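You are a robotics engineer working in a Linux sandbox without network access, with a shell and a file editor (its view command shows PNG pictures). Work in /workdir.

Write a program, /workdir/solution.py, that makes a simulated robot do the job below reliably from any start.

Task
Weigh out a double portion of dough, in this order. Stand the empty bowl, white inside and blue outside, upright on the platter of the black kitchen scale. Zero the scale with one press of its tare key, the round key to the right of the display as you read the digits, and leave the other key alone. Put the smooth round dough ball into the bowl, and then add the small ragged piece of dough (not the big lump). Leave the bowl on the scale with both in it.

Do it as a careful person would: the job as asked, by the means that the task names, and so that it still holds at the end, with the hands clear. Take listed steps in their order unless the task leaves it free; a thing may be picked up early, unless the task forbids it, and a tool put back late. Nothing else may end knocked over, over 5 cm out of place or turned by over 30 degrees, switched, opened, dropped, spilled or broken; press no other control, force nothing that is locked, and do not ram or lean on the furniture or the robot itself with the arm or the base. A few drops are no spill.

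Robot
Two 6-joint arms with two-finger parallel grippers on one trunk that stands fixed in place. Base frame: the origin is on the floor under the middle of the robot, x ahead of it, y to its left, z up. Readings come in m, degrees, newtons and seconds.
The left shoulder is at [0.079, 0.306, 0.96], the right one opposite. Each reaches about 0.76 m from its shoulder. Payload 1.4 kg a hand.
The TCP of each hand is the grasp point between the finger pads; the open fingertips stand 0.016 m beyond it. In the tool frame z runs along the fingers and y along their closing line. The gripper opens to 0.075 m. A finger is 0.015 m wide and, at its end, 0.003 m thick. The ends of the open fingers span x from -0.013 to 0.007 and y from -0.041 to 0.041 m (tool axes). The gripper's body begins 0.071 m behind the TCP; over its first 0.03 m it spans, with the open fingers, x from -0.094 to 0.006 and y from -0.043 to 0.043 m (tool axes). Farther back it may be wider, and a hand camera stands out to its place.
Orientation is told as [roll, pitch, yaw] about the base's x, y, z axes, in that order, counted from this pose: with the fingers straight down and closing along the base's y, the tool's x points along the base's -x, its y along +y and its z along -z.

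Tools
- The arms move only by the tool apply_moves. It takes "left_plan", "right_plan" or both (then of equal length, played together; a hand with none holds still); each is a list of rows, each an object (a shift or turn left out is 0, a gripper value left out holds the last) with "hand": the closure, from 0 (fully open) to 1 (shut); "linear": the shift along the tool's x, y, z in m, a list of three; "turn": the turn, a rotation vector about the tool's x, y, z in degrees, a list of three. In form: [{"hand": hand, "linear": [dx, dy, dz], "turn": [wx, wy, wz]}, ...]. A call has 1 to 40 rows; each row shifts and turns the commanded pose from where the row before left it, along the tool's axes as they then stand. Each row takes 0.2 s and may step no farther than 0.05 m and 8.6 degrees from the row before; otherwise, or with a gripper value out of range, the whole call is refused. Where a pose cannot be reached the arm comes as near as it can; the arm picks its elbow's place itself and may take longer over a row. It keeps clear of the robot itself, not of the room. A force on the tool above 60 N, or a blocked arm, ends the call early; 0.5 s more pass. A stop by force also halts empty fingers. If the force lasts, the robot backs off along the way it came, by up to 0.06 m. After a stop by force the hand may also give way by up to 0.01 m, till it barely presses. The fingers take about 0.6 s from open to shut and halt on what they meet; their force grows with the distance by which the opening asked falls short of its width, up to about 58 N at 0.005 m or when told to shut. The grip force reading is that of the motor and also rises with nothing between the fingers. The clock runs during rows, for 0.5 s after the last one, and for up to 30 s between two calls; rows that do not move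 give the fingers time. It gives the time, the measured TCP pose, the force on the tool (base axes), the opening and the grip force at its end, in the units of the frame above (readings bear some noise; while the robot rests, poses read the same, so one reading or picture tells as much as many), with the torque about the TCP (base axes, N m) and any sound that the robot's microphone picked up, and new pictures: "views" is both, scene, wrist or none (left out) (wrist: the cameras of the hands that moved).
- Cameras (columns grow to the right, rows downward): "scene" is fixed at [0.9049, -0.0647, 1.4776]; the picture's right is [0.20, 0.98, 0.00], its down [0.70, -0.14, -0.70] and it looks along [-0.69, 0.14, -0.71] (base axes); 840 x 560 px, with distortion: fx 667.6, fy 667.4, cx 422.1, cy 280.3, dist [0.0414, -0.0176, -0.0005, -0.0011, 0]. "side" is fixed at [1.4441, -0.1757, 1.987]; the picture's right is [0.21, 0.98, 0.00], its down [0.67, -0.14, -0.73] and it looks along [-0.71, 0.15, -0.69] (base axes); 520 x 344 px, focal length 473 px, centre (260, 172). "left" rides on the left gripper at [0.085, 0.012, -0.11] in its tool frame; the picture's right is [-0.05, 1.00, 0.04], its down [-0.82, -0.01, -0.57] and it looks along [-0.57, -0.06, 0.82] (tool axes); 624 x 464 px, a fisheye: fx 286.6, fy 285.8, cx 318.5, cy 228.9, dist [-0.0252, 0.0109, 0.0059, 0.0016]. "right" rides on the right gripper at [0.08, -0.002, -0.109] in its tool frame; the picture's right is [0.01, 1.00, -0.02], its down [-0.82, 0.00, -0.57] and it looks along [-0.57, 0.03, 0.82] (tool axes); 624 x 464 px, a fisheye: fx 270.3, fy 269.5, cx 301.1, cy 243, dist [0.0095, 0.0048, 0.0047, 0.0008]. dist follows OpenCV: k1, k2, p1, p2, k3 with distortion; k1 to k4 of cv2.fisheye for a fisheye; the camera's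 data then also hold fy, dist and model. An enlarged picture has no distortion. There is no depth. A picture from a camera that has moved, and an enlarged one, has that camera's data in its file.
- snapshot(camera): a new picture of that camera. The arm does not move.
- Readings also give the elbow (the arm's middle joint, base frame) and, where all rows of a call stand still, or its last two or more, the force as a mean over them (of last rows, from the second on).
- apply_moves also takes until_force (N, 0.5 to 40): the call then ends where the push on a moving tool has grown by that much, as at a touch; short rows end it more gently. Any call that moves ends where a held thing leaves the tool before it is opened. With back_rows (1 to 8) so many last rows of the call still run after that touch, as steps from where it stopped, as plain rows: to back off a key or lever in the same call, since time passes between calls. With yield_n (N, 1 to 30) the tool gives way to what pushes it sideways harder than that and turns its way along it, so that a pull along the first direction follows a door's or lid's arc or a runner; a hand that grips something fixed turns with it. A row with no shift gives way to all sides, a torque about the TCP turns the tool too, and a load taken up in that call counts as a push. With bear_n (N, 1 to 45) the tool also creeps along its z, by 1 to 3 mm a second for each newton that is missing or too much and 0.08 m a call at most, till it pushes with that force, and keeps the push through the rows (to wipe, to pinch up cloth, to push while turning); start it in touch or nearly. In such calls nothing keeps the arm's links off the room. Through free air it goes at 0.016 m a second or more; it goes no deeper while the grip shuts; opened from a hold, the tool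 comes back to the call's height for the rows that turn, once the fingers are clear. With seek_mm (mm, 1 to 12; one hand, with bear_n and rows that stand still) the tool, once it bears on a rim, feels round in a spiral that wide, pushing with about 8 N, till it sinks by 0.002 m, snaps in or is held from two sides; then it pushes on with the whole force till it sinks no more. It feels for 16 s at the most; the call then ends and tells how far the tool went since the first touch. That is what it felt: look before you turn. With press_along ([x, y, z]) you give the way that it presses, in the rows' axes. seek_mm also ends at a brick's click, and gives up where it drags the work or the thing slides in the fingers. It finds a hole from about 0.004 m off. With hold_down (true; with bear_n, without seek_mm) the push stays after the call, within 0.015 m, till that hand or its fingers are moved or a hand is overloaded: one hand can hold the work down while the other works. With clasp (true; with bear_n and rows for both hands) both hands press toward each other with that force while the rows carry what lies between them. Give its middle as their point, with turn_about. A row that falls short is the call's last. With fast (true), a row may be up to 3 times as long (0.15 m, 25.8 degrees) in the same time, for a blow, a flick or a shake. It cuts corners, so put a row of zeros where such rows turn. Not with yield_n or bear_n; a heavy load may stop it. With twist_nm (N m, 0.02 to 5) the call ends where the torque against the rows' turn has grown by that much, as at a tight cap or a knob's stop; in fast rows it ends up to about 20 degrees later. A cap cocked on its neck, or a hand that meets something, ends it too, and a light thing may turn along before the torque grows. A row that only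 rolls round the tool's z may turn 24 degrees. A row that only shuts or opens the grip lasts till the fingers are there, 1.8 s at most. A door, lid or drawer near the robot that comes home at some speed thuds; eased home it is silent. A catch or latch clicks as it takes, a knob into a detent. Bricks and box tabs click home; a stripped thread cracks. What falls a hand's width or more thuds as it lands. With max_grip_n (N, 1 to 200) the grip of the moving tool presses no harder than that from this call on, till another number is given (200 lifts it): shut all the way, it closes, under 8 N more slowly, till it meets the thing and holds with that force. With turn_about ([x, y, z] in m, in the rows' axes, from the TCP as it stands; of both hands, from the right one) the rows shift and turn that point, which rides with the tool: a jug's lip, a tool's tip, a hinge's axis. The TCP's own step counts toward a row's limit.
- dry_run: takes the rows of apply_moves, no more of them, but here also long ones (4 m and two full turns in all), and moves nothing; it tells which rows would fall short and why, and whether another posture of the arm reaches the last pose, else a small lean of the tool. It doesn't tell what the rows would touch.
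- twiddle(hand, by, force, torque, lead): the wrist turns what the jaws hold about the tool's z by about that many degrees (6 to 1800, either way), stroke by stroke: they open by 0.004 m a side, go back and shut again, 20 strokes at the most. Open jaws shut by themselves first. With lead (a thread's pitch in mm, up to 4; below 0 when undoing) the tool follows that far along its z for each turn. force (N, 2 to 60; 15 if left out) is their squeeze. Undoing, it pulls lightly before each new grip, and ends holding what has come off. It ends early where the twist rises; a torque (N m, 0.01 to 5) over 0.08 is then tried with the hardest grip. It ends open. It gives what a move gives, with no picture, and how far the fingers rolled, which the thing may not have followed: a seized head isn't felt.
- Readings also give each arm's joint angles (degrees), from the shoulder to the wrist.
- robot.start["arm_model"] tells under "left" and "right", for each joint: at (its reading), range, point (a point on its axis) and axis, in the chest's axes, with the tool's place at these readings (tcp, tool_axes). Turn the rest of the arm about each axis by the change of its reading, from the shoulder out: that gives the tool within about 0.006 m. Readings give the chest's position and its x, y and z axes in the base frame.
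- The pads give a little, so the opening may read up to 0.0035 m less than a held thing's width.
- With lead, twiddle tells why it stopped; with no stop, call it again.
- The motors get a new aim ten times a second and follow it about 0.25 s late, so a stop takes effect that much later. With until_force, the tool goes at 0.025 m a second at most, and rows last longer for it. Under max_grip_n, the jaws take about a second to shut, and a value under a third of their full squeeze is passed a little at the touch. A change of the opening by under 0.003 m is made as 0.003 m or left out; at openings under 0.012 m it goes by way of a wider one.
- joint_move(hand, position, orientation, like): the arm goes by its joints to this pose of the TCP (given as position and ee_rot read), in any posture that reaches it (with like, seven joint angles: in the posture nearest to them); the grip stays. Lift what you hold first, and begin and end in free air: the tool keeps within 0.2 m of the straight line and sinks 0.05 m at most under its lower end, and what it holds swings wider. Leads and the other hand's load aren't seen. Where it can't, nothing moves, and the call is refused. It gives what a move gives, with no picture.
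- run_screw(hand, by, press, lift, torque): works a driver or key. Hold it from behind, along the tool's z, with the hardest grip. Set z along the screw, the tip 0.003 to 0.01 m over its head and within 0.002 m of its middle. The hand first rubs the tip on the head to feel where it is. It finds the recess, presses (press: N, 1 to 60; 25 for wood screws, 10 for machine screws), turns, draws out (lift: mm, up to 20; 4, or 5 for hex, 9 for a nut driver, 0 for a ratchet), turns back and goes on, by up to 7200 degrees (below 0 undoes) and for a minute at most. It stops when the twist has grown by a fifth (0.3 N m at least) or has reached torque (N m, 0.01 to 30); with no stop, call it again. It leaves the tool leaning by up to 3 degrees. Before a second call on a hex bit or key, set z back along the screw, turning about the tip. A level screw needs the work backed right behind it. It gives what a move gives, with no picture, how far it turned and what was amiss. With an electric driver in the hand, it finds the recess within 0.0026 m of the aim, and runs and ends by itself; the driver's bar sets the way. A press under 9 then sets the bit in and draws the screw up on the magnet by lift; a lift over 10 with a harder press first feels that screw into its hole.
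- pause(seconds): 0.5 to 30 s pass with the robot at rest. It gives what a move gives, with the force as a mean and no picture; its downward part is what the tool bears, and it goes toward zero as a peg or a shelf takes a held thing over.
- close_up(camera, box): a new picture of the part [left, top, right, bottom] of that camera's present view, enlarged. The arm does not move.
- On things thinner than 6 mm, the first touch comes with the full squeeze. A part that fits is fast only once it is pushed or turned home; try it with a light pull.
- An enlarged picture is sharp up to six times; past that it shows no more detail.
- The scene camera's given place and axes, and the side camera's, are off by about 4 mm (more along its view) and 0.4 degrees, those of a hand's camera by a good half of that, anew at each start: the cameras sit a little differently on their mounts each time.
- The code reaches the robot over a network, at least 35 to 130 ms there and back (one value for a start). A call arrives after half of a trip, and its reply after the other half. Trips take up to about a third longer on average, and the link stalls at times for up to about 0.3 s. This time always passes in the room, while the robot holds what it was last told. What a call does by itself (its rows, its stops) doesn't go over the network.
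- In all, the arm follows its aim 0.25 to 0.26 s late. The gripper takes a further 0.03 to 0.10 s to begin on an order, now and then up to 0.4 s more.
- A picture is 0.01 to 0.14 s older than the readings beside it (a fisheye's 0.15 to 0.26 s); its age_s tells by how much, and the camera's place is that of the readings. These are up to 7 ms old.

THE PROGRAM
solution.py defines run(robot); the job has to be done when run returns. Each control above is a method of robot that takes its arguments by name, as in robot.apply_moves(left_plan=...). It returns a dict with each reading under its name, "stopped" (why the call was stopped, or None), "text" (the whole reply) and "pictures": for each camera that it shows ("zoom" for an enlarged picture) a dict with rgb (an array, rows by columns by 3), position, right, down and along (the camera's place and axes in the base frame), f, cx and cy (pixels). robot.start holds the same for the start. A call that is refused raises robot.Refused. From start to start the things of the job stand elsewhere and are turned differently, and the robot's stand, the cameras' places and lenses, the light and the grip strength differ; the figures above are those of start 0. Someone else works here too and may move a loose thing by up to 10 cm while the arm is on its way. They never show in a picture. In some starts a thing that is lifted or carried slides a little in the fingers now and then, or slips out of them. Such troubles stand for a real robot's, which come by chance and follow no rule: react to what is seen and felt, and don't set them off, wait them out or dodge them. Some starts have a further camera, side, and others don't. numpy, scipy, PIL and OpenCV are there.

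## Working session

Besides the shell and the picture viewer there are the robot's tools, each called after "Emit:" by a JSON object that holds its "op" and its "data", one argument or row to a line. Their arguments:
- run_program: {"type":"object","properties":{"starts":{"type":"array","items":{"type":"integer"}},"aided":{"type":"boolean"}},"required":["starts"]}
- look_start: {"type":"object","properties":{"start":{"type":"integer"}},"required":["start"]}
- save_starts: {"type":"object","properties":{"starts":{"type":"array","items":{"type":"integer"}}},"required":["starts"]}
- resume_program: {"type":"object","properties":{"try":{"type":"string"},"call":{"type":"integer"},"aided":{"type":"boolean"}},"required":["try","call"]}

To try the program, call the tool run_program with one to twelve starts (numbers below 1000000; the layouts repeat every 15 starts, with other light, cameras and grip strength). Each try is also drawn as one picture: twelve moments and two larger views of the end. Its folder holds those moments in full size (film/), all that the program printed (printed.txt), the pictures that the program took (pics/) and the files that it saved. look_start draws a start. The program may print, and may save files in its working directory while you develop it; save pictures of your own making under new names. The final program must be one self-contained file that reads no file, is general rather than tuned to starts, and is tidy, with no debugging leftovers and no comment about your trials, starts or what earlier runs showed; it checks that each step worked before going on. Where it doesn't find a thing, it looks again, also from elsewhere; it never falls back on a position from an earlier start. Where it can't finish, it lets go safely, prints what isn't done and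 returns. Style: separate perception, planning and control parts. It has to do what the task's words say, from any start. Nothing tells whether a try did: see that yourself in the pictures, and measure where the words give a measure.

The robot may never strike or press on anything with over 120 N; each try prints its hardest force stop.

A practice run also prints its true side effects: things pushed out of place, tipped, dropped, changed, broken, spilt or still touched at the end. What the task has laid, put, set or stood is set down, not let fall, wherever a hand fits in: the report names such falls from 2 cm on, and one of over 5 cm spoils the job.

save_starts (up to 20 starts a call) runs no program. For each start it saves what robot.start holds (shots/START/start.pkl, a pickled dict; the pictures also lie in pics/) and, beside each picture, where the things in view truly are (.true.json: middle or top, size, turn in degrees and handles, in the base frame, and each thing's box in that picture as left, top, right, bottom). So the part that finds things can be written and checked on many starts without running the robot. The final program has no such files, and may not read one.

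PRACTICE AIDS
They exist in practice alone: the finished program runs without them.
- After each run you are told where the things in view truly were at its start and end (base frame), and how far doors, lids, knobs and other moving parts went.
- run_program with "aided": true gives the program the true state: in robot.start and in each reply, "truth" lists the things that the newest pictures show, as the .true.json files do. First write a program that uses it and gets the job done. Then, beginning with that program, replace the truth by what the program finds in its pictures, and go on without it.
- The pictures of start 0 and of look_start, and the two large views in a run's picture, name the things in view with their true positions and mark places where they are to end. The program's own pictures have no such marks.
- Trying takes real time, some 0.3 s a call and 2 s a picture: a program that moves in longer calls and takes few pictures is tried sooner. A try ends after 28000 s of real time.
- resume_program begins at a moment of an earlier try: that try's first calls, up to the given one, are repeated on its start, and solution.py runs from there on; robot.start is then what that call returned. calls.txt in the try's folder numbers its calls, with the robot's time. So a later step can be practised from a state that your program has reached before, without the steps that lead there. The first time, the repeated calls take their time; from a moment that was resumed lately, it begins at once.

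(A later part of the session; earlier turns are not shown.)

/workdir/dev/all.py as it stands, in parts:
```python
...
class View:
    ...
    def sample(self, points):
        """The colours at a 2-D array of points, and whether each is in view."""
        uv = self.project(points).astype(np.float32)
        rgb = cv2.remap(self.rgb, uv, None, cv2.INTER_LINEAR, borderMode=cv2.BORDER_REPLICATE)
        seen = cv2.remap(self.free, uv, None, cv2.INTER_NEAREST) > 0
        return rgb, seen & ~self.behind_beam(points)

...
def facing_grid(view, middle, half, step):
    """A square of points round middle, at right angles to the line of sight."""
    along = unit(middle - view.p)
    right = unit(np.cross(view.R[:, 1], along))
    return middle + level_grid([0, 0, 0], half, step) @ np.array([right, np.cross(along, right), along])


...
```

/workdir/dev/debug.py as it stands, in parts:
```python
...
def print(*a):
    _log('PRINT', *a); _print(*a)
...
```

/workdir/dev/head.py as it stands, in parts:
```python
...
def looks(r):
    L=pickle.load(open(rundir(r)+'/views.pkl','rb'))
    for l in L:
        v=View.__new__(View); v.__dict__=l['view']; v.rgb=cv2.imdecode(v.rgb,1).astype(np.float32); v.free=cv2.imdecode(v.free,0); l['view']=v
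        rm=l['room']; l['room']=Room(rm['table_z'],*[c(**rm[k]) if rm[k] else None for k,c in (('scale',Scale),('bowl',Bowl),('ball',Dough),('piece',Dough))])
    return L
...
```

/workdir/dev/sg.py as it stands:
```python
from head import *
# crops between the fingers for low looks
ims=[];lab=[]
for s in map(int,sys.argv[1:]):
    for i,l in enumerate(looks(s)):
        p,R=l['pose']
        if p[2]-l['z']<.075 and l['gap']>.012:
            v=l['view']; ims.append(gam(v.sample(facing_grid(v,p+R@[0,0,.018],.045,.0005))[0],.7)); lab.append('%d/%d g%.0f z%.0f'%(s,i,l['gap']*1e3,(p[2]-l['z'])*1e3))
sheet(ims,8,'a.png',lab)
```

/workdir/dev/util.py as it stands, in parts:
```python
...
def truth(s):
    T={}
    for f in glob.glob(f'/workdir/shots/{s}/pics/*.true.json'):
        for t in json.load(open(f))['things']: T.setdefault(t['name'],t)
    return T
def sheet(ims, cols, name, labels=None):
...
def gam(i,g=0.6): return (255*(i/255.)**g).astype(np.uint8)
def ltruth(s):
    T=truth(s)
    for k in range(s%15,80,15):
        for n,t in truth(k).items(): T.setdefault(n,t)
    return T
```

View /workdir/start0/pics/000_scene.png

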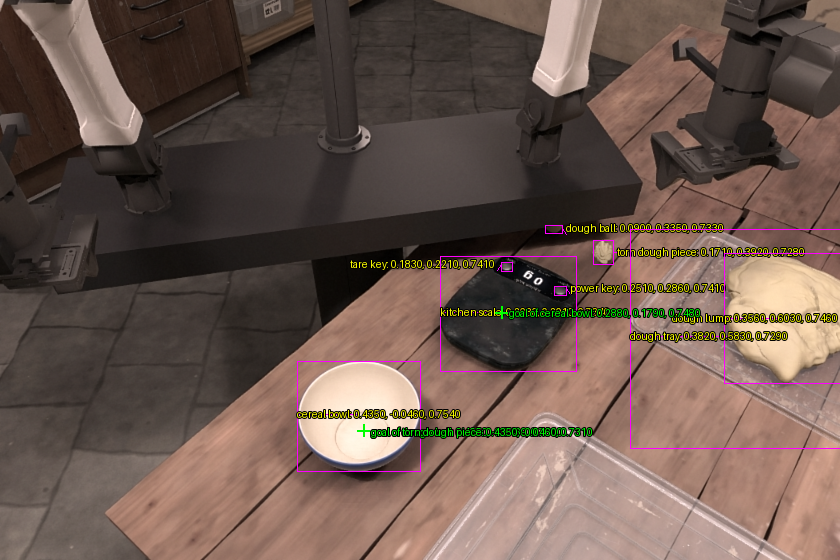

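```bash
cd /workdir/runs; cat 015_start21/log.txt | cut -c1-200 | head -130; ls 015_start21; tail -40 /workdir/solution.py
```

```text
  1.1 #1 look 0 left ok area 0.173 jump [-1.5 -1.1  1.4] tcp [297.6 256.3 259.9] cpu 1.0
  1.1 #1 find scale scene [240.4 141.9 739.5] err [-1.6 -1.1  0.5] score 1.87 cpu 0.5
  1.1 #1 find bowl scene [ 518.9 -176.2  785.5] err [-3.1 -2.2 33.5] score 1.00 cpu 0.1
  1.1 #1 find ball scene [152.4 272.3 730. ] err [-3.6  0.3  0. ] score 0.87 cpu 0.6
  1.1 #1 find piece scene [235.4 328.4 726.5] err [-2.6  0.4  1.5] score 0.99 cpu 0.6
  4.9 #2 grip 0.04 0.0
  4.9 #2 plan take the bowl [  0  54  76  43 -18   7] ypr [-7 -6 19] clear [ 33 230 270 272 464  15 589 590 680  87 114] cpu 0.6
  4.9 #2 plan look [15 52 46 67  0  0] ypr [ 15 -15   0] clear [172 285 306 277 443 109 572 568 846 233  50] cpu 0.6
  4.9 #2 route 1 cpu 0.0
 10.4 #5 arrived [ 0.9  1.1 -1.7] F [-12.1, -3.9, -2.4] gap 0.04
 11.2 #6 look 1 right ok area 0.080 jump [-2.6 -2.1  0.7] tcp [ 539.4 -172.5  188.2] cpu 0.8
 11.2 #6 find bowl hand [ 519.6 -175.9  785.5] err [-2.4 -1.9 33.5] score 1.00 cpu 0.0
 11.2 #6 plan take the bowl [30 66 53 60 19  4] ypr [ 23  -4 -19] clear [ 34 213 217 138 307  15 440 433 639  88  68] cpu 0.6
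 11.2 #6 route 1 cpu 0.0
 15.5 #10 arrived [-0.4 -0.1 -2.7] F [-7.0, -5.5, 0.2] gap 0.04
 16.3 #11 look 2 right ok area 0.069 jump [-0.3  1.2 -1.6] tcp [ 482.1 -100.7  105.7] cpu 0.8
 16.3 #11 find bowl hand [ 520.9 -177.1  785.5] err [-1.1 -3.1 33.5] score 1.00 cpu 0.0
 16.3 #11 plan take the bowl [29 68 48 64 19  5] ypr [ 21  -4 -19] clear [ 34 218 221 140 309  15 442 435 651  88  56] cpu 0.5
 16.3 #11 route 2 cpu 0.1
 21.2 #15 arrived [-0.5  0.1 -1.9] F [6.6, 4.1, 0.1] gap 0.04
 23.0 #16    truth moved cereal bowl [0.526, -0.174, 0.753] 2
 23.9 #17 grip 0.0118 42.3
 25.7 #19    truth moved cereal bowl [0.527, -0.172, 0.771] 1
 26.5 #20 look 3 right ok area 0.046 jump [-0.4  1.6 -1.6] tcp [ 492.4 -110.3   71. ] cpu 0.7
 26.5 #20 held [ 521.6 -174.5  803.8] [ 0.0034 -0.0081  1.    ] ([2.6, 0.9, 2.5], [0.001, 0.021, 1.0], 1.0)
 26.5 #20 plan set the bowl down [ 59  29 108  25  -2 -86] ypr [143  -4 -18] clear [ 53  48  37  31  71 192 184 128 141  79] cpu 0.6
 26.5 #20 route 2 cpu 0.1
 35.8 #22    truth moved cereal bowl [0.351, 0.103, 0.804] 5
 35.8 #22 arrived [-2.3 -4.   2.3] F [4.1, 6.2, -4.4] gap 0.0102
 36.6 #23 look 4 right ok area 0.050 jump [-2.  -4.1 -0.1] tcp [306.5  44.3 107. ] cpu 0.9
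 36.6 #23 held [345.7 103.1 838.9] [0.0147 0.0163 0.9998] ([-0.4, 3.1, -0.7], [-0.087, 0.039, 0.995], 1.0)
 36.6 #23 plan set the bowl down [ 58  31 108  22  -4 -90] ypr [146  -4 -18] clear [ 36  42  41  14  58 187 177 121 124  68] cpu 0.7
 36.6 #23 route 1 cpu 0.0
 39.8 #25    truth moved cereal bowl [0.35, 0.11, 0.785] 6
 39.8 #25 arrived [-2.6 -3.4 -1.4] F [-3.4, -2.9, -0.9] gap 0.0101
 40.8 #27 sink 0.0 [311.   45.8 802.2] [-1.4, 0.1, -1.3]
 41.6 #29 sink 3.1 [311.7  46.6 801.3] [-0.7, -0.8, 0.1]
 42.4 #31 sink 5.8 [312.9  47.9 801. ] [-0.3, 0.3, -0.7]
 44.8 #34    truth moved cereal bowl [0.355, 0.111, 0.779] 0
 44.8 #34 grip 0.0301 0.0
 47.8 #37 look 5 right ok area 0.067 jump [-1.7  1.6  0.8] tcp [307.1  39.6 131.8] cpu 0.9
 47.8 #37 find bowl hand [352.7 111.8 813.5] err [-2.3  0.8 34.5] score 1.00 cpu 0.0
 47.8 #37 route 1 cpu 0.0
 54.2 #39 arrived [-0.3 -0.8  1.5] F [-0.1, 1.1, -2.2] gap 0.0301
 55.4 #40 grip 0.0 38.0
 55.4 #40 plan press the key [-51  23 136  21  -5  36] ypr [-90   0   5] clear [ 28  26 114   6  75  18 137 155  66  85  95] cpu 0.6
 55.4 #40 plan look [-51  15 112  55  -1  42] ypr [-96  -1   0] clear [144  97 136 122 153  48 221 245 262 203  83] cpu 0.7
 55.4 #40 route 1 cpu 0.0
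 61.2 #43 arrived [-0.5 -0.3 -2.8] F [-2.1, 2.0, 0.5] gap 0.0
 62.0 #44 look 6 left ok area 0.068 jump [-2.3 -4.6 -3.5] tcp [257.4  97.1 154.4] cpu 0.8
 62.0 #44 find scale hand [239.2 143.2 739.5] err [-2.8  0.2  0.5] score 1.51 cpu 0.1
 62.0 #44 plan press the key [-50  21 138  20  -6  37] ypr [-91   0   5] clear [ 28  29 116   6  75  20 135 154  65  84  93] cpu 0.6
 62.0 #44 route 2 cpu 0.1
 66.4 #46 arrived [0.2 1.  0.5] F [-1.7, -0.7, 2.0] gap 0.0
 67.2 #47 look 7 left ok area 0.021 jump [-2.2  0.1  1. ] tcp [235.8 142.9  65.2] cpu 0.8
 67.2 #47 find scale hand [238.5 144.2 739.5] err [-3.5  1.2  0.5] score 1.48 cpu 0.1
 67.2 #47 plan press the key [-50  21 138  20  -6  37] ypr [-90   0   5] clear [ 28  30 115   6  75  21 134 153  70  85  93] cpu 0.6
 67.2 #47 route 1 cpu 0.0
 70.0 #49 arrived [0.  1.1 0.1] F [-1.0, -1.0, 1.6] gap 0.0
 70.9 #51 sink 0.0 [237.3 144.1 759.9] [-0.7, -0.7, 1.4]
 71.7 #53 sink 0.0 [237.6 143.6 757.9] [-0.3, -0.3, 1.9]
 72.5 #55 sink 0.0 [237.3 144.2 756. ] [-0.4, -1.6, 1.4]
 73.3 #57    key tare key 0.0014
 73.3 #57    TEXT ["left joints allow a turn about the tool's z of: [20.0, -40.0]", 'heard: click']
 73.3 #57 sink 0.0 [237.1 144.1 754.4] [-0.1, -1.0, 3.0]
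 73.3 #58    key tare key 0.0014
 74.2 #59    key tare key 0.0015
 74.2 #59 sink 2.7 [237.1 144.1 754.2] [-1.0, -0.1, 4.8]
 74.2 #60    key tare key 0.0015
 75.4 #61 route 2 cpu 0.1
 78.4 #63 arrived [-1.   1.9  0.2] F [-5.0, 4.8, -0.8] gap 0.0
 79.1 #64 look 8 left ok area 0.069 jump [ 1.2 -0.  -0.7] tcp [256.8  98.5 157.1] cpu 0.9
 79.1 #64 display 0.0296
 81.2 #65 grip 0.0413 0.1
 81.2 #65 plan take the dough ball [ -1  39 138  34   4 -15] ypr [12 30  1] clear [ 3  7 13 16 28 64  7  6 17 20 92] cpu 0.6
 81.2 #65 plan look [ -1  24 129  47   3 -17] ypr [14 18  0] clear [ 63  62  56  57  64  64  70  55 138 100 103] cpu 0.7
 81.2 #65 route 2 cpu 0.1
 87.7 #67 arrived [ 0.1 -0.8  0.4] F [0.3, 0.0, 1.3] gap 0.0413
 88.5 #68 look 9 left ok area 0.058 jump [0.3 2.6 0.1] tcp [230.2 272.6  80.6] cpu 1.0
 88.5 #68 find ball hand [159.  272.9 730. ] err [3.  0.9 0. ] score 0.67 cpu 0.2
 88.5 #68 plan take the dough ball [  1  39 137  35   5 -17] ypr [17 29  1] clear [ 3  9 20 21 38 77 11  8 18 22 94] cpu 0.6
 88.5 #68 route 1 cpu 0.0
 92.0 #70 arrived [-0.6 -0.2 -0.2] F [-0.2, -0.9, 2.6] gap 0.0413
 92.7 #71 look 10 left ok area 0.032 jump [-0.7 -0.5 -0. ] tcp [175.7 273.6  45.5] cpu 0.9
 92.7 #71 find ball hand NONE cpu 0.2
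 92.7 #71 plan take the dough ball [  1  39 137  35   4 -18] ypr [18 29  2] clear [ 2  9 20 21 37 74 11 10 18 21 94] cpu 0.6
 92.7 #71 route 2 cpu 0.1
 96.5 #73 arrived [-1.1 -0.   0.4] F [-1.1, 1.4, 4.8] gap 0.0413
 97.3 #74 look 11 left NOT REGISTERED area 0.000 jump [0. 0. 0.] tcp [161.5 274.2  19.6] cpu 1.2
 99.6 #75    truth moved torn dough piece [0.238, 0.324, 0.727] None
 99.6 #75 grip 0.0154 3.0
 99.6 #75 route 1 cpu 0.0
101.3 #77    truth moved dough ball [0.173, 0.271, 0.755] None
101.3 #77    truth moved torn dough piece [0.238, 0.327, 0.725] None
101.3 #77 arrived [ 3.5 -0.3 -1.1] F [-0.4, 0.4, -2.5] gap 0.0154
102.1 #78 look 12 left ok area 0.038 jump [-0.   0.4 -0.5] tcp [178.4 274.6  44. ] cpu 0.8
102.1 #78 plan set the dough down [-31  39 100  42  -2 -18] ypr [-17  -2   0] clear [ 46 100 186  24  92  10 217 276 106 117] cpu 0.6
102.1 #78 route 8 cpu 1.4
113.5 #80    truth moved dough ball [0.35, 0.118, 0.828] None
115.9 #82    truth moved dough ball [0.348, 0.114, 0.77] None
115.9 #82 arrived [-0.7 -0.3 -0. ] F [-2.3, 0.9, 2.2] gap 0.0154
116.7 #83 look 13 left ok area 0.074 jump [-0.4  0.2 -0.5] tcp [349.6 112.7  61.4] cpu 0.7
118.4 #84    truth moved dough ball [0.353, 0.11, 0.768] None
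118.4 #84 grip 0.0293 0.1
121.0 #86    truth moved dough ball [0.348, 0.088, 0.763] None
121.8 #87 look 14 left ok area 0.112 jump [ 0.5 -0.2 -0.2] tcp [347.9 114.  128.3] cpu 0.9
121.8 #87 route 1 cpu 0.0
126.7 #89 arrived [-0.5 -0.   1. ] F [2.6, -1.6, -1.1] gap 0.0293
127.5 #90 look 15 left ok area 0.065 jump [-0.7 -1.1  0.5] tcp [257.   97.3 157.6] cpu 0.8
127.5 #90 display 0.042
129.3 #91 grip 0.0502 0.1
129.3 #91 plan take the dough piece [ -1  34 131  32  -7  14] ypr [-19  16   0] clear [  3  25  67  25  32  63  11  55  43 111] cpu 0.5
129.3 #91 plan look [ -1  19 122  42  -2  10] ypr [-14   1   0] clear [ 83  91 100  70  77  76  93 260 140 117] cpu 0.5
129.3 #91 route 2 cpu 0.1
134.8 #93 arrived [ 0.5 -0.2 -1.1] F [-2.4, -0.2, 1.2] gap 0.0502
135.6 #94 look 16 left ok area 0.068 jump [-1.5  1.5  0.2] tcp [309.5 310.3  98.1] cpu 0.9
135.6 #94 find piece hand [234.7 329.5 726.5] err [-3.3  2.5  1.5] score 1.01 cpu 0.2
135.6 #94 plan take the dough piece [  2  36 129  34  -6   9] ypr [-11  17   0] clear [  3  28  67  30  44  76  11  66  41 118] cpu 0.5
135.6 #94 route 1 cpu 0.0
138.8 #96 arrived [ 0.  -0.7  0.5] F [-3.7, 0.8, 2.3] gap 0.0502
139.6 #97 look 17 left ok area 0.048 jump [ 1.7 -1.  -1. ] tcp [239.8 326.9  49.4] cpu 0.8
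139.6 #97 find piece hand NONE cpu 0.2
139.6 #97 plan take the dough piece [  1  37 128  35  -6   9] ypr [-12  18   0] clear [  3  29  68  28  42  76  11  70  40 118] cpu 0.5
139.6 #97 route 1 cpu 0.0
142.7 #99 arrived [-1.2  0.4  0.2] F [-0.2, -0.6, 2.7] gap 0.0502
143.5 #100 look 18 left ok area 0.047 jump [-0.3 -0.3 -0.3] tcp [235.7 329.   19.9] cpu 0.6
145.5 #101 grip 0.019 0.7
145.5 #101 route 1 cpu 0.0
147.1 #103    truth moved torn dough piece [0.24, 0.328, 0.755] None
147.1 #103 arrived [ 0.2  0.  -1.3] F [0.2, 0.0, -2.1] gap 0.0163
calls.txt
film
film.png
joints.pkl
log.txt
pics
printed.txt
solution.py
views.pkl
import cv2, numpy as np
def run(robot):
    ims=[]
    def snap():
        ims.append(cv2.resize(robot.close_up(camera='left',box=[222,100,402,280])['pictures']['zoom']['rgb'],(230,230)))
    def st(r): return (r['left_finger_gap'],r['left_grip_force'],r['left_position'],[(t['centre'],t['top_z']) for t in r['truth'] if t['name']=='torn dough piece'],r['stopped'] and 'STOP')
    snap()
    for g in (.023,.020,.017,.014):
        r=robot.apply_moves(left_plan=[{'hand':1-g/.075}],max_grip_n=200); print(g,st(r)); snap()
        r=robot.apply_moves(left_plan=[{'linear':[0,0,-.006]}]*3); print(' ',st(r))
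        r=robot.pause(seconds=10); print(' ',st(r)); snap()
        r=robot.apply_moves(left_plan=[{'linear':[0,0,.006]}]*3)
    cv2.imwrite('sq.png',(255*(np.hstack(ims)[...,::-1]/255)**.6).astype(np.uint8))
```

```bash
cd /workdir/runs; for r in 013_start10 014_start10 016_start5 017_start10 018_start2; do echo "== $r"; tail -22 $r/solution.py | cut -c1-220; echo; cat $r/printed.txt | cut -c1-170 | head -40; done; cat ../dev/t_reach.py
```

```text
== 013_start10
import cv2, numpy as np
def run(robot):
    ims=[]
    def snap():
        ims.append(cv2.resize(robot.close_up(camera='left',box=[232,110,392,270])['pictures']['zoom']['rgb'],(300,300)))
    snap()
    for f in (1,1.5,2,3,4):
        r=robot.apply_moves(left_plan=[{'hand':1}],max_grip_n=f); a=(r['left_finger_gap'],r['left_grip_force'],r['time_s'])
        r=robot.pause(seconds=1); b=(r['left_finger_gap'],r['left_grip_force'])
        r=robot.pause(seconds=5); print(f,a,b,r['left_finger_gap'],r['left_grip_force'])
        if f in (1,2,4): snap()
    robot.apply_moves(left_plan=[{'hand':.4}]); snap()
    cv2.imwrite('sq.png',np.hstack(ims)[...,::-1])

1 (0.0205, 0.4, 94.6) (0.02, 0.7) 0.0162 1.0
1.5 (0.0162, 1.3, 102.6) (0.0162, 0.5) 0.0162 0.6
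2 (0.0067, 12.9, 111.0) (0.0054, 5.8) 0.0061 5.8
3 (0.0061, 5.5, 119.0) (0.0061, 5.6) 0.0061 5.5
4 (0.0061, 5.5, 126.9) (0.0061, 5.7) 0.0059 5.0
== 014_start10
import cv2, numpy as np
def run(robot):
    ims=[]
    def snap():
        ims.append(cv2.resize(robot.close_up(camera='left',box=[232,110,392,270])['pictures']['zoom']['rgb'],(250,250)))
    def st(r): return (r['left_finger_gap'],r['left_grip_force'],r['left_position'][2],[t['centre'][2] for t in r['truth'] if t['name']=='dough ball'],r['stopped'])
    for g in (.0245,.023,.021):
        r=robot.apply_moves(left_plan=[{'hand':1-g/.075}],max_grip_n=200); print(g,st(r))
        r=robot.apply_moves(left_plan=[{'linear':[0,0,-.01]}]*2); print(' ',st(r))
        r=robot.pause(seconds=25); print(' ',st(r)); snap()
        r=robot.apply_moves(left_plan=[{'linear':[0,0,.01]}]*2); print(' ',st(r))
        robot.apply_moves(left_plan=[{'hand':.5}]); snap()
    cv2.imwrite('sq.png',np.hstack(ims)[...,::-1])

0.0245 (0.0248, 0.1, 0.7347, [0.728], None)
  (0.0248, 0.3, 0.7502, [0.743], None)
  (0.0248, 0.6, 0.7502, [0.743], None)
  (0.0248, 0.1, 0.7359, [0.729], None)
0.023 (0.0229, 0.8, 0.7357, [0.729], None)
  (0.0227, 0.6, 0.7507, [0.743], None)
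  (0.0227, 0.2, 0.7506, [0.743], None)
  (0.0227, 0.0, 0.7358, [0.729], None)
0.021 (0.021, 0.6, 0.735, [0.729], None)
  (0.021, 0.3, 0.7512, [0.744], None)
  (0.021, 0.5, 0.7511, [0.744], None)
  (0.021, 0.4, 0.7355, [0.729], None)
== 016_start5
def run(robot):
    def g(r): return round(r['left_finger_gap']*1e3,1)
    def go(*gs,**k):
        r=robot.apply_moves(left_plan=[{'hand':1-x/75} if x else {} for x in gs],**k); return g(r),r['time_s'],r['left_grip_force']
    print(go(21),[go(0) for _ in range(4)])
    print([g(robot.apply_moves(left_plan=[{'linear':[0,0,-.003]}])) for _ in range(5)])
    print([g(robot.apply_moves(left_plan=[{}],views='wrist')) for _ in range(2)])
    print(go(20),go(19),go(18),go(17),go(0),go(0))
    print(go(41),go(38,35,32,29,26,23,20,17,14),[go(0) for _ in range(4)])

(19.1, 95.0, 1.3) [(19.3, 96.3, 0.0), (19.3, 97.1, 0.5), (19.3, 97.9, 0.4), (19.3, 98.7, 0.5)]
[19.1, 19.1, 19.1, 19.1, 19.1]
[19.1, 19.1]
(19.1, 105.3, 0.2) (19.1, 110.9, 0.2) (15.6, 111.7, 1.9) (15.9, 112.7, 1.5) (15.9, 113.5, 1.0) (15.6, 114.3, 0.9)
(40.7, 115.4, 0.1) (14.3, 117.8, 1.4) [(14.3, 118.6, 1.5), (14.0, 119.4, 1.4), (14.0, 120.2, 0.9), (14.0, 121.0, 0.8)]
== 017_start10
import cv2, numpy as np
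def run(robot):
    ims=[]
    def snap():
        ims.append(cv2.resize(robot.close_up(camera='left',box=[222,100,402,280])['pictures']['zoom']['rgb'],(230,230)))
    def st(r): return (r['left_finger_gap'],r['left_grip_force'],r['left_position'],[(t['centre'],t['top_z']) for t in r['truth'] if t['name']=='torn dough piece'],r['stopped'] and 'STOP')
    snap()
    for g in (.023,.020,.017,.014):
        r=robot.apply_moves(left_plan=[{'hand':1-g/.075}],max_grip_n=200); print(g,st(r)); snap()
        r=robot.apply_moves(left_plan=[{'linear':[0,0,-.006]}]*3); print(' ',st(r))
        r=robot.pause(seconds=10); print(' ',st(r)); snap()
        r=robot.apply_moves(left_plan=[{'linear':[0,0,.006]}]*3)
    cv2.imwrite('sq.png',(255*(np.hstack(ims)[...,::-1]/255)**.6).astype(np.uint8))

0.023 (0.021, 0.8, [0.3663, 0.1505, 0.7351], [([0.363, 0.155, 0.724], 0.736)], None)
  (0.024, 0.1, [0.3612, 0.1545, 0.7444], [([0.359, 0.158, 0.726], 0.739)], None)
  (0.0221, 0.1, [0.3618, 0.1538, 0.7455], [([0.36, 0.158, 0.727], 0.739)], None)
0.02 (0.0182, 0.9, [0.3657, 0.153, 0.7361], [([0.363, 0.157, 0.725], 0.738)], None)
  (0.0182, 0.2, [0.362, 0.1559, 0.745], [([0.36, 0.159, 0.726], 0.739)], None)
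  (0.0182, 0.4, [0.362, 0.1559, 0.745], [([0.36, 0.159, 0.726], 0.739)], None)
0.017 (0.0166, 0.9, [0.3657, 0.1541, 0.7372], [([0.363, 0.158, 0.724], 0.736)], None)
  (0.0166, 0.1, [0.3633, 0.155, 0.7451], [([0.362, 0.158, 0.724], 0.737)], None)
  (0.0166, 0.0, [0.3634, 0.1549, 0.7451], [([0.362, 0.158, 0.724], 0.737)], None)
0.014 (0.0125, 1.6, [0.3655, 0.1546, 0.738], [([0.363, 0.159, 0.723], 0.736)], None)
  (0.0123, 1.4, [0.3626, 0.1553, 0.7447], [([0.361, 0.16, 0.729], 0.742)], None)
  (0.0152, 0.1, [0.3627, 0.1548, 0.7449], [([0.361, 0.16, 0.724], 0.737)], None)
== 018_start2
import cv2, numpy as np
def run(robot):
    ims=[]
    def snap():
        ims.append(cv2.resize(robot.close_up(camera='left',box=[222,100,402,280])['pictures']['zoom']['rgb'],(230,230)))
    def st(r): return (r['left_finger_gap'],r['left_grip_force'],r['left_position'],[(t['centre'],t['top_z']) for t in r['truth'] if t['name']=='torn dough piece'],r['stopped'] and 'STOP')
    snap()
    for g in (.023,.020,.017,.014):
        r=robot.apply_moves(left_plan=[{'hand':1-g/.075}],max_grip_n=200); print(g,st(r)); snap()
        r=robot.apply_moves(left_plan=[{'linear':[0,0,-.006]}]*3); print(' ',st(r))
        r=robot.pause(seconds=10); print(' ',st(r)); snap()
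        r=robot.apply_moves(left_plan=[{'linear':[0,0,.006]}]*3)
    cv2.imwrite('sq.png',(255*(np.hstack(ims)[...,::-1]/255)**.6).astype(np.uint8))

0.023 (0.0234, 0.4, [0.2465, 0.2761, 0.7494], [([0.243, 0.274, 0.733], 0.745)], None)
  (0.0234, 0.2, [0.2515, 0.2762, 0.7653], [([0.248, 0.273, 0.749], 0.76)], None)
  (0.0234, 0.2, [0.2515, 0.2762, 0.7654], [([0.248, 0.273, 0.748], 0.759)], None)
0.02 (0.0196, 0.4, [0.251, 0.2759, 0.7534], [([0.248, 0.274, 0.737], 0.748)], None)
  (0.0196, 0.1, [0.2518, 0.2762, 0.7655], [([0.248, 0.274, 0.748], 0.76)], None)
  (0.0194, 0.6, [0.2518, 0.2761, 0.7654], [([0.248, 0.274, 0.748], 0.76)], None)
0.017 (0.0166, 0.9, [0.2517, 0.2759, 0.7531], [([0.248, 0.274, 0.736], 0.749)], None)
  (0.0166, 0.7, [0.2517, 0.2764, 0.7649], [([0.248, 0.274, 0.748], 0.76)], None)
  (0.0164, 0.2, [0.2517, 0.2764, 0.7649], [([0.248, 0.274, 0.748], 0.76)], None)
0.014 (0.0138, 1.2, [0.2511, 0.2761, 0.7529], [([0.248, 0.274, 0.736], 0.749)], None)
  (0.0136, 0.9, [0.2513, 0.276, 0.7655], [([0.247, 0.274, 0.748], 0.762)], None)
  (0.0136, 1.1, [0.2513, 0.276, 0.7655], [([0.247, 0.273, 0.748], 0.762)], None)
from t_col import *
K=Kin('left'); rng=np.random.default_rng(0)
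G=np.array(list(itertools.product(np.arange(-120,121,7.5),np.arange(-25,56,3.),np.arange(-45,46,5.))))
Rs=ori(G[:,0],G[:,1],G[:,2])
gap=.042
X=np.concatenate([v[::5] for v in parts(gap).values()]+[np.array([[x,y,.016] for x in (-.005,.007) for y in (-gap/2-.003,gap/2+.003)]),np.array([[-.135,0,-.137]])]).astype('f4')
for s in (0,14,3,12,11,6,7,13):
    T=truth(s); ball=np.array(T['dough ball']['centre']); zt=T['cereal bowl']['foot_top_z'][0]
    for bt in ([0,0,.008],[.002,0,.012],[.005,0,.016]):
        P=ball-Rs@np.array(bt); q,m=K.ik(P,Rs)
        ok=(m>.05)&((P[:,2]+(Rs[:,2]@X.T).min(1))>zt+.001)
        i=np.where(ok)[0]
        d=np.concatenate([sd(P[j,None]+X@Rs[j].transpose(0,2,1)).min(1) for j in np.array_split(i,20)])
        o=np.argsort(-d)[:3]
        print(s,ball,bt,[(round(d[k]*1e3),G[i[k]].tolist()) for k in o])
```

```bash
cd /workdir/dev; python -c "
from util import *
for s in (10,2,5,21,25,40):
    T=truth(s); print(s,T['cereal bowl']['foot_top_z'],T['torn dough piece'],T.get('dough ball'))
print(truth(2).keys())
for k,v in truth(2).items(): print(k,{a:b for a,b in v.items() if a not in ('corners',)})
"; grep -n -A22 "plan take the dough piece" ../runs/015_start10/log.txt | tail -40 | cut -c1-200; python sg.py 10 2>/dev/null; ls ../runs/015_start10
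```

```text
10 [0.716, 0.784] {'name': 'torn dough piece', 'centre': [0.363, 0.155, 0.724], 'corners': [[0.346, 0.168, 0.724], [0.365, 0.137, 0.722], [0.38, 0.137, 0.722], [0.358, 0.176, 0.722]], 'top_z': 0.734, 'box': [202, 121, 220, 133]} {'name': 'dough ball', 'centre': [0.264, 0.154, 0.728], 'corners': [[0.25, 0.15, 0.725], [0.269, 0.141, 0.725], [0.277, 0.159, 0.725], [0.26, 0.168, 0.725]], 'top_z': 0.741, 'box': [165, 131, 178, 143]}
2 [0.725, 0.793] {'name': 'torn dough piece', 'centre': [0.242, 0.276, 0.733], 'corners': [[0.22, 0.273, 0.733], [0.255, 0.264, 0.731], [0.266, 0.273, 0.731], [0.224, 0.288, 0.731]], 'top_z': 0.743, 'box': [340, 148, 349, 156]} {'name': 'dough ball', 'centre': [0.169, 0.208, 0.737], 'corners': [[0.162, 0.196, 0.734], [0.181, 0.201, 0.734], [0.176, 0.221, 0.734], [0.157, 0.215, 0.734]], 'top_z': 0.75, 'box': [317, 142, 325, 149]}
5 [0.724, 0.792] {'name': 'torn dough piece', 'centre': [0.258, 0.386, 0.731], 'corners': [[0.236, 0.386, 0.731], [0.27, 0.372, 0.73], [0.282, 0.38, 0.73], [0.242, 0.4, 0.73]], 'top_z': 0.742, 'box': [296, 148, 308, 157]} {'name': 'dough ball', 'centre': [0.176, 0.33, 0.736], 'corners': [[0.167, 0.318, 0.732], [0.188, 0.321, 0.733], [0.185, 0.341, 0.733], [0.165, 0.338, 0.733]], 'top_z': 0.748, 'box': [268, 148, 277, 156]}
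21 [0.718, 0.786] {'name': 'torn dough piece', 'centre': [0.238, 0.328, 0.725], 'corners': [[0.216, 0.328, 0.725], [0.25, 0.314, 0.724], [0.261, 0.322, 0.724], [0.222, 0.342, 0.724]], 'top_z': 0.736, 'box': [401, 284, 427, 302]} {'name': 'dough ball', 'centre': [0.156, 0.272, 0.73], 'corners': [[0.147, 0.26, 0.727], [0.167, 0.263, 0.727], [0.164, 0.283, 0.727], [0.145, 0.281, 0.727]], 'top_z': 0.743, 'box': [404, 239, 420, 255]}
25 [0.716, 0.784] {'name': 'torn dough piece', 'centre': [0.363, 0.155, 0.724], 'corners': [[0.346, 0.168, 0.724], [0.365, 0.137, 0.722], [0.38, 0.137, 0.722], [0.358, 0.176, 0.722]], 'top_z': 0.734, 'box': [277, 265, 299, 278]} {'name': 'dough ball', 'centre': [0.264, 0.154, 0.728], 'corners': [[0.25, 0.15, 0.725], [0.269, 0.141, 0.725], [0.277, 0.159, 0.725], [0.26, 0.168, 0.725]], 'top_z': 0.741, 'box': [310, 240, 322, 252]}
40 [0.716, 0.784] {'name': 'torn dough piece', 'centre': [0.363, 0.155, 0.724], 'corners': [[0.346, 0.168, 0.724], [0.365, 0.137, 0.722], [0.38, 0.137, 0.722], [0.358, 0.176, 0.722]], 'top_z': 0.734, 'box': [340, 152, 351, 163]} {'name': 'dough ball', 'centre': [0.264, 0.154, 0.728], 'corners': [[0.25, 0.15, 0.725], [0.269, 0.141, 0.725], [0.277, 0.159, 0.725], [0.26, 0.168, 0.725]], 'top_z': 0.741, 'box': [311, 143, 321, 152]}
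dict_keys(['cereal bowl', 'scale platter', 'tare key', 'dough ball', 'torn dough piece', 'power key', 'kitchen scale', 'dough lump', 'dough tray'])
cereal bowl {'name': 'cereal bowl', 'centre': [0.583, -0.106, 0.759], 'size': [0.15, 0.148, 0.068], 'yaw': 115.0, 'tilt': 0, 'foot_top_z': [0.725, 0.793], 'box': [277, 212, 325, 251]}
scale platter {'name': 'scale platter', 'top': [0.384, 0.07, 0.753], 'size': [0.132, 0.124], 'yaw': -147.0}
tare key {'name': 'tare key', 'centre': [0.288, 0.13, 0.746], 'handles': [[0.288, 0.13, 0.748]], 'moves': 'slides', 'axis': [0.0, 0.0, -1.0], 'now': -0.0, 'shut_open': [0.0, 0.002]}
dough ball {'name': 'dough ball', 'centre': [0.169, 0.208, 0.737], 'top_z': 0.75, 'box': [317, 142, 325, 149]}
torn dough piece {'name': 'torn dough piece', 'centre': [0.242, 0.276, 0.733], 'top_z': 0.743, 'box': [340, 148, 349, 156]}
power key {'name': 'power key', 'centre': [0.366, 0.182, 0.746], 'handles': [[0.366, 0.182, 0.748]], 'moves': 'slides', 'axis': [0.0, 0.0, -1.0], 'now': -0.0, 'shut_open': [0.0, 0.002]}
kitchen scale {'name': 'kitchen scale', 'centre': [0.367, 0.095, 0.739], 'size': [0.16, 0.212, 0.028], 'yaw': -147.0, 'tilt': 0, 'foot_top_z': [0.725, 0.753], 'box': [293, 162, 348, 205]}
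dough lump {'name': 'dough lump', 'centre': [0.397, 0.51, 0.751], 'top_z': 0.791, 'box': [393, 138, 448, 182]}
dough tray {'name': 'dough tray', 'centre': [0.425, 0.494, 0.733], 'size': [0.288, 0.361, 0.016], 'yaw': 136.0, 'tilt': 0, 'foot_top_z': [0.725, 0.741], 'box': [366, 134, 469, 199]}
113:141.3 #109 plan take the dough piece [-31  41 108  28  -2  29] ypr [-55   0   0] clear [  4 128 176  52  54  77  12 414  63 149] cpu 0.5
114-141.3 #109 plan look [-36  33  95  40   1  26] ypr [-57 -10   0] clear [ 97 162 169  79  80  76 101 509 160 117] cpu 0.5
115-141.3 #109 route 1 cpu 0.0
116-151.0 #111 arrived [-0.4 -0.8  1.4] F [4.1, -3.6, -0.5] gap 0.0504
117-151.8 #112 look 16 left ok area 0.052 jump [-0.8  1.2 -0.5] tcp [386.1  78.4 114.8] cpu 0.9
118-151.8 #112 find piece hand [361.2 150.9 722.5] err [-1.8 -4.1 -1.5] score 1.05 cpu 0.1
119:151.8 #112 plan take the dough piece [-31  41 108  28  -2  28] ypr [-53   0   0] clear [  4 127 176  53  55  79  12 410  63 148] cpu 0.5
120-151.8 #112 route 1 cpu 0.0
121-155.2 #114 arrived [-0.3 -1.8  0.5] F [-0.2, 0.2, 2.5] gap 0.0504
122-155.9 #115 look 17 left ok area 0.039 jump [ 0.4 -1.9  1. ] tcp [362.  145.8  52. ] cpu 0.6
123-155.9 #115 find piece hand NONE cpu 0.2
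124:155.9 #115 plan take the dough piece [-31  41 109  27  -2  31] ypr [-56   0   0] clear [  4 130 177  53  56  76  12 422  63 149] cpu 0.5
125-155.9 #115 route 1 cpu 0.0
126-159.0 #117 arrived [ 0.1 -0.3 -0.6] F [-0.7, 0.7, 2.7] gap 0.0504
127-159.7 #118 look 18 left ok area 0.029 jump [ 0.  -0.1  0.2] tcp [361.4 150.9  20.3] cpu 0.4
128-161.5 #119 grip 0.0186 0.1
129-161.5 #119 route 1 cpu 0.0
130-163.2 #121    truth moved torn dough piece [0.361, 0.159, 0.725] None
131-163.2 #121 arrived [-0.4  1.5 -1.3] F [0.2, -0.1, -2.0] gap 0.0186
132-164.0 #122 look 19 left ok area 0.038 jump [ 0.1 -0.2 -0.9] tcp [362.1 153.3  48. ] cpu 0.6
133-164.0 #122 plan set the dough down [-53  43  91  20   5  22] ypr [-71 -25   0] clear [ 52 127  31  30  84   4 382 111 167] cpu 0.5
134-164.0 #122 route 6 cpu 0.8
135-175.6 #126 arrived [ 1.1 -0.5  1.3] F [-1.5, 2.3, 0.3] gap 0.0186
136-176.3 #127 look 20 left ok area 0.053 jump [0.5 2.5 0.1] tcp [352.2 -83.7  71.9] cpu 0.5
137-177.8 #128 grip 0.0325 0.1
138-181.4 #131 look 21 left ok area 0.069 jump [ 0.1  0.3 -0.7] tcp [353.3 -84.6 144.7] cpu 0.9
139-181.4 #131 route 2 cpu 0.1
140-188.4 #133 arrived [ 0.5 -1.6  0.7] F [-5.6, 1.2, -0.7] gap 0.0325
141-189.2 #134 look 22 left ok area 0.121 jump [ 0.7 -1.1  0.5] tcp [365.1  38.7 138.1] cpu 0.8
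142-189.2 #134 display 0.042
143-189.2 #134 route 1 cpu 0.0
144-192.2 #136 arrived [ 0.8  0.  -0.8] F [2.1, -1.5, -1.1] gap 0.0325
145-193.0 #137 look 23 left ok area 0.208 jump [-0.1  1.1  0.1] tcp [273.2  33.6 261.8] cpu 0.8
calls.txt
film
film.png
joints.pkl
log.txt
pics
printed.txt
solution.py
views.pkl
```

```bash
cd /workdir/dev; cat > t_p.py <<'E'
from head import *
ims=[];lab=[]
for r,I in (('015_start10',(16,17,18,19)),('015_start21',(16,17,18,19)),('015_start5',(16,17,18,19)),('015_start21',(9,10,11,12))):
    L=looks(r)
    for i in I:
        l=L[i]; v=l['view']; c=np.array(l['truth']['torn dough piece' if i>14 else 'dough ball']['centre'])
        ims.append(gam(v.sample(facing_grid(v,c,.04,.0003))[0],.7)); lab.append('%s/%d'%(r,i))
sheet(ims,4,'a.png',lab)
E
python t_p.py
```

```text
(no output)
```

View /workdir/view/a.png

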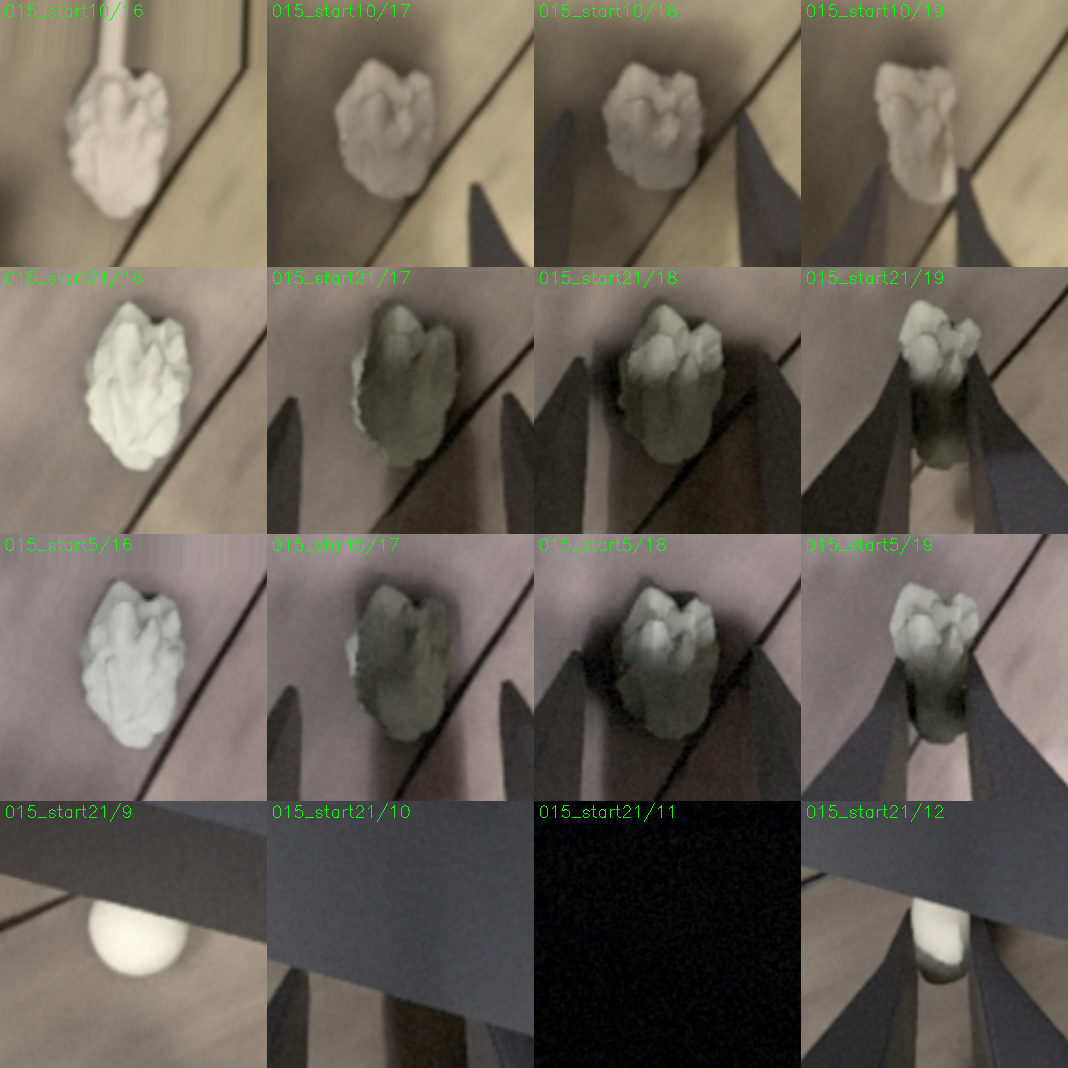

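```bash
cd /workdir/dev; python -c "
from util import *
for s in range(15):
    T=ltruth(s); f=lambda n: '%4d %4d'%tuple(np.array(T[n]['centre'][:2])*1e3) if n in T else '   -    -'
    print('%2d'%s,T['cereal bowl']['foot_top_z'][0],[truth(k)['cereal bowl']['foot_top_z'][0] for k in range(s,80,15) if 'cereal bowl' in truth(k)][:3],'ball',f('dough ball'),'piece',f('torn dough piece'),'scale',f('kitchen scale'),T['kitchen scale']['yaw'],'tare',f('tare key'),'bowl',f('cereal bowl'),'tray',f('dough tray'),T.get('dough tray',{}).get('yaw'),T['cereal bowl']['size'],T['kitchen scale']['size'])
print({n for s in range(80) for n in truth(s)})
"; grep -n -B6 -A6 "truth moved" ../runs/015_start3/log.txt | cut -c1-170 | head -40
```

```text
 0 0.72 [0.72, 0.72, 0.72] ball   90  335 piece  171  392 scale  268  201 -136.0 tare  183  221 bowl  435  -46 tray  382  583 128.0 [0.15, 0.148, 0.068] [0.16, 0.212, 0.028]
 1 0.716 [0.716, 0.716, 0.716] ball  279  186 piece  377  168 scale  299  -47 169.0 tare  267   34 bowl  281 -326 tray  660  150 82.0 [0.15, 0.148, 0.068] [0.16, 0.212, 0.028]
 2 0.725 [0.725, 0.725, 0.725] ball  169  208 piece  242  276 scale  367   95 -147.0 tare  288  130 bowl  583 -106 tray  425  494 136.0 [0.15, 0.148, 0.068] [0.16, 0.212, 0.028]
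 3 0.729 [0.729, 0.729, 0.729] ball  142  404 piece  222  462 scale  328  263 -129.0 tare  241  273 bowl  556   33 tray  430  656 129.0 [0.15, 0.148, 0.068] [0.16, 0.212, 0.028]
 4 0.712 [0.712, 0.712, 0.712] ball  221  201 piece  297  266 scale  422   73 -139.0 tare  338   97 bowl  565 -116 tray  487  478 134.0 [0.15, 0.148, 0.068] [0.16, 0.212, 0.028]
 5 0.724 [0.724, 0.724, 0.724] ball  176  330 piece  258  386 scale  352  192 -129.0 tare  265  201 bowl  481  -76 tray  471  575 127.0 [0.15, 0.148, 0.068] [0.16, 0.212, 0.028]
 6 0.718 [0.718, 0.718, 0.718] ball  156  272 piece  238  328 scale  328  132 -130.0 tare  242  143 bowl  522 -174 tray  450  517 127.0 [0.15, 0.148, 0.068] [0.16, 0.212, 0.028]
 7 0.715 [0.715, 0.715, 0.715] ball  172  234 piece  243  303 scale  364  126 -129.0 tare  277  135 bowl  564 -140 tray  421  525 137.0 [0.15, 0.148, 0.068] [0.16, 0.212, 0.028]
 8 0.722 [0.722, 0.722, 0.722] ball  205  264 piece  285  323 scale  383  134 -146.0 tare  303  168 bowl  548 -136 tray  491  519 129.0 [0.15, 0.148, 0.068] [0.16, 0.212, 0.028]
 9 0.71 [0.71, 0.71, 0.71] ball  279  142 piece  378  139 scale  334  -68 -171.0 tare  277   -2 bowl  262 -304 tray    -    - None [0.15, 0.148, 0.068] [0.16, 0.212, 0.028]
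10 0.716 [0.716, 0.716, 0.716] ball  264  154 piece  363  155 scale  334  -64 175.0 tare  294   13 bowl  358 -356 tray    -    - None [0.15, 0.148, 0.068] [0.16, 0.212, 0.028]
11 0.725 [0.725, 0.725, 0.725] ball  149  390 piece  230  448 scale  324  256 -144.0 tare  243  288 bowl  488  -60 tray  439  641 128.0 [0.15, 0.148, 0.068] [0.16, 0.212, 0.028]
12 0.726 [0.726, 0.726, 0.726] ball  147  316 piece  218  386 scale  350  213 -137.0 tare  265  234 bowl  547   19 tray  392  610 138.0 [0.15, 0.148, 0.068] [0.16, 0.212, 0.028]
13 0.71 [0.71, 0.71, 0.71] ball  182  246 piece  259  309 scale  365  121 -131.0 tare  279  134 bowl  571 -117 tray  455  515 132.0 [0.15, 0.148, 0.068] [0.16, 0.212, 0.028]
14 0.713 [0.713, 0.713, 0.713] ball  136  281 piece  215  342 scale  317  157 -154.0 tare  243  203 bowl  435  -41 tray  416  542 130.0 [0.15, 0.148, 0.068] [0.16, 0.212, 0.028]
{'kitchen scale', 'torn dough piece', 'cereal bowl', 'scale platter', 'dough tray', 'ball tray', 'tare key', 'dough ball', 'dough lump', 'power key'}
15- 18.8 #10 arrived [0.5 0.  0.5] F [-1.2, 1.2, 0.1] gap 0.04
16- 19.6 #11 look 2 left ok area 0.039 jump [-0.9  1.6 -0.6] tcp [474.3  -1.6 104.4] cpu 0.8
17- 19.6 #11 find bowl hand [557.3  29.1 795. ] err [ 1.3 -3.9 32. ] score 1.00 cpu 0.0
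18- 19.6 #11 plan take the bowl [-42  58  64  41 -15  31] ypr [-75  -4  19] clear [ 34 251  97 146 286  15 420 418 739  88  97] cpu 0.6
19- 19.6 #11 route 2 cpu 0.1
20- 25.8 #17 arrived [ 0.  -1.2  1.2] F [-8.7, 8.2, 1.1] gap 0.04
21: 27.4 #18    truth moved cereal bowl [0.56, 0.027, 0.765] 2
22- 28.3 #19 grip 0.011 39.2
23: 30.4 #21    truth moved cereal bowl [0.556, 0.03, 0.784] 1
24- 31.1 #22 look 3 left ok area 0.035 jump [-1.  -2.1 -0.9] tcp [484.8  14.9  78.3] cpu 0.8
25- 31.1 #22 held [553.7  29.9 816. ] [ 0.0218 -0.0031  0.9998] ([4.5, -5.2, 0.0], [-0.025, -0.014, 1.0], 1.0)
26- 31.1 #22 plan set the bowl down [-34  20 116  42 -20 -19] ypr [-20  -3  18] clear [ 53  86 121  31  70 201 192 233 145 110] cpu 0.6
27- 31.1 #22 route 1 cpu 0.0
28: 36.5 #24    truth moved cereal bowl [0.385, 0.224, 0.791] 0
29- 36.5 #24    TEXT ["left joints allow a turn about the tool's z of: [140.0, -100.0]", 'stopped in row 15 (left hand): the held thing left the tool; the commanded pose 
30- 37.3 #25 PRINT EXC Trouble('the left arm was stopped: stopped in row 15 (left hand): the held thing left the tool; the commanded pose is now the measured one')
31- 37.3 #25 Traceback (most recent call last):
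32-  File "solution.py", line 1393, in run
33-    try: _run(_Spy(robot))
34-         ~~~~^^^^^^^^^^^^^
```

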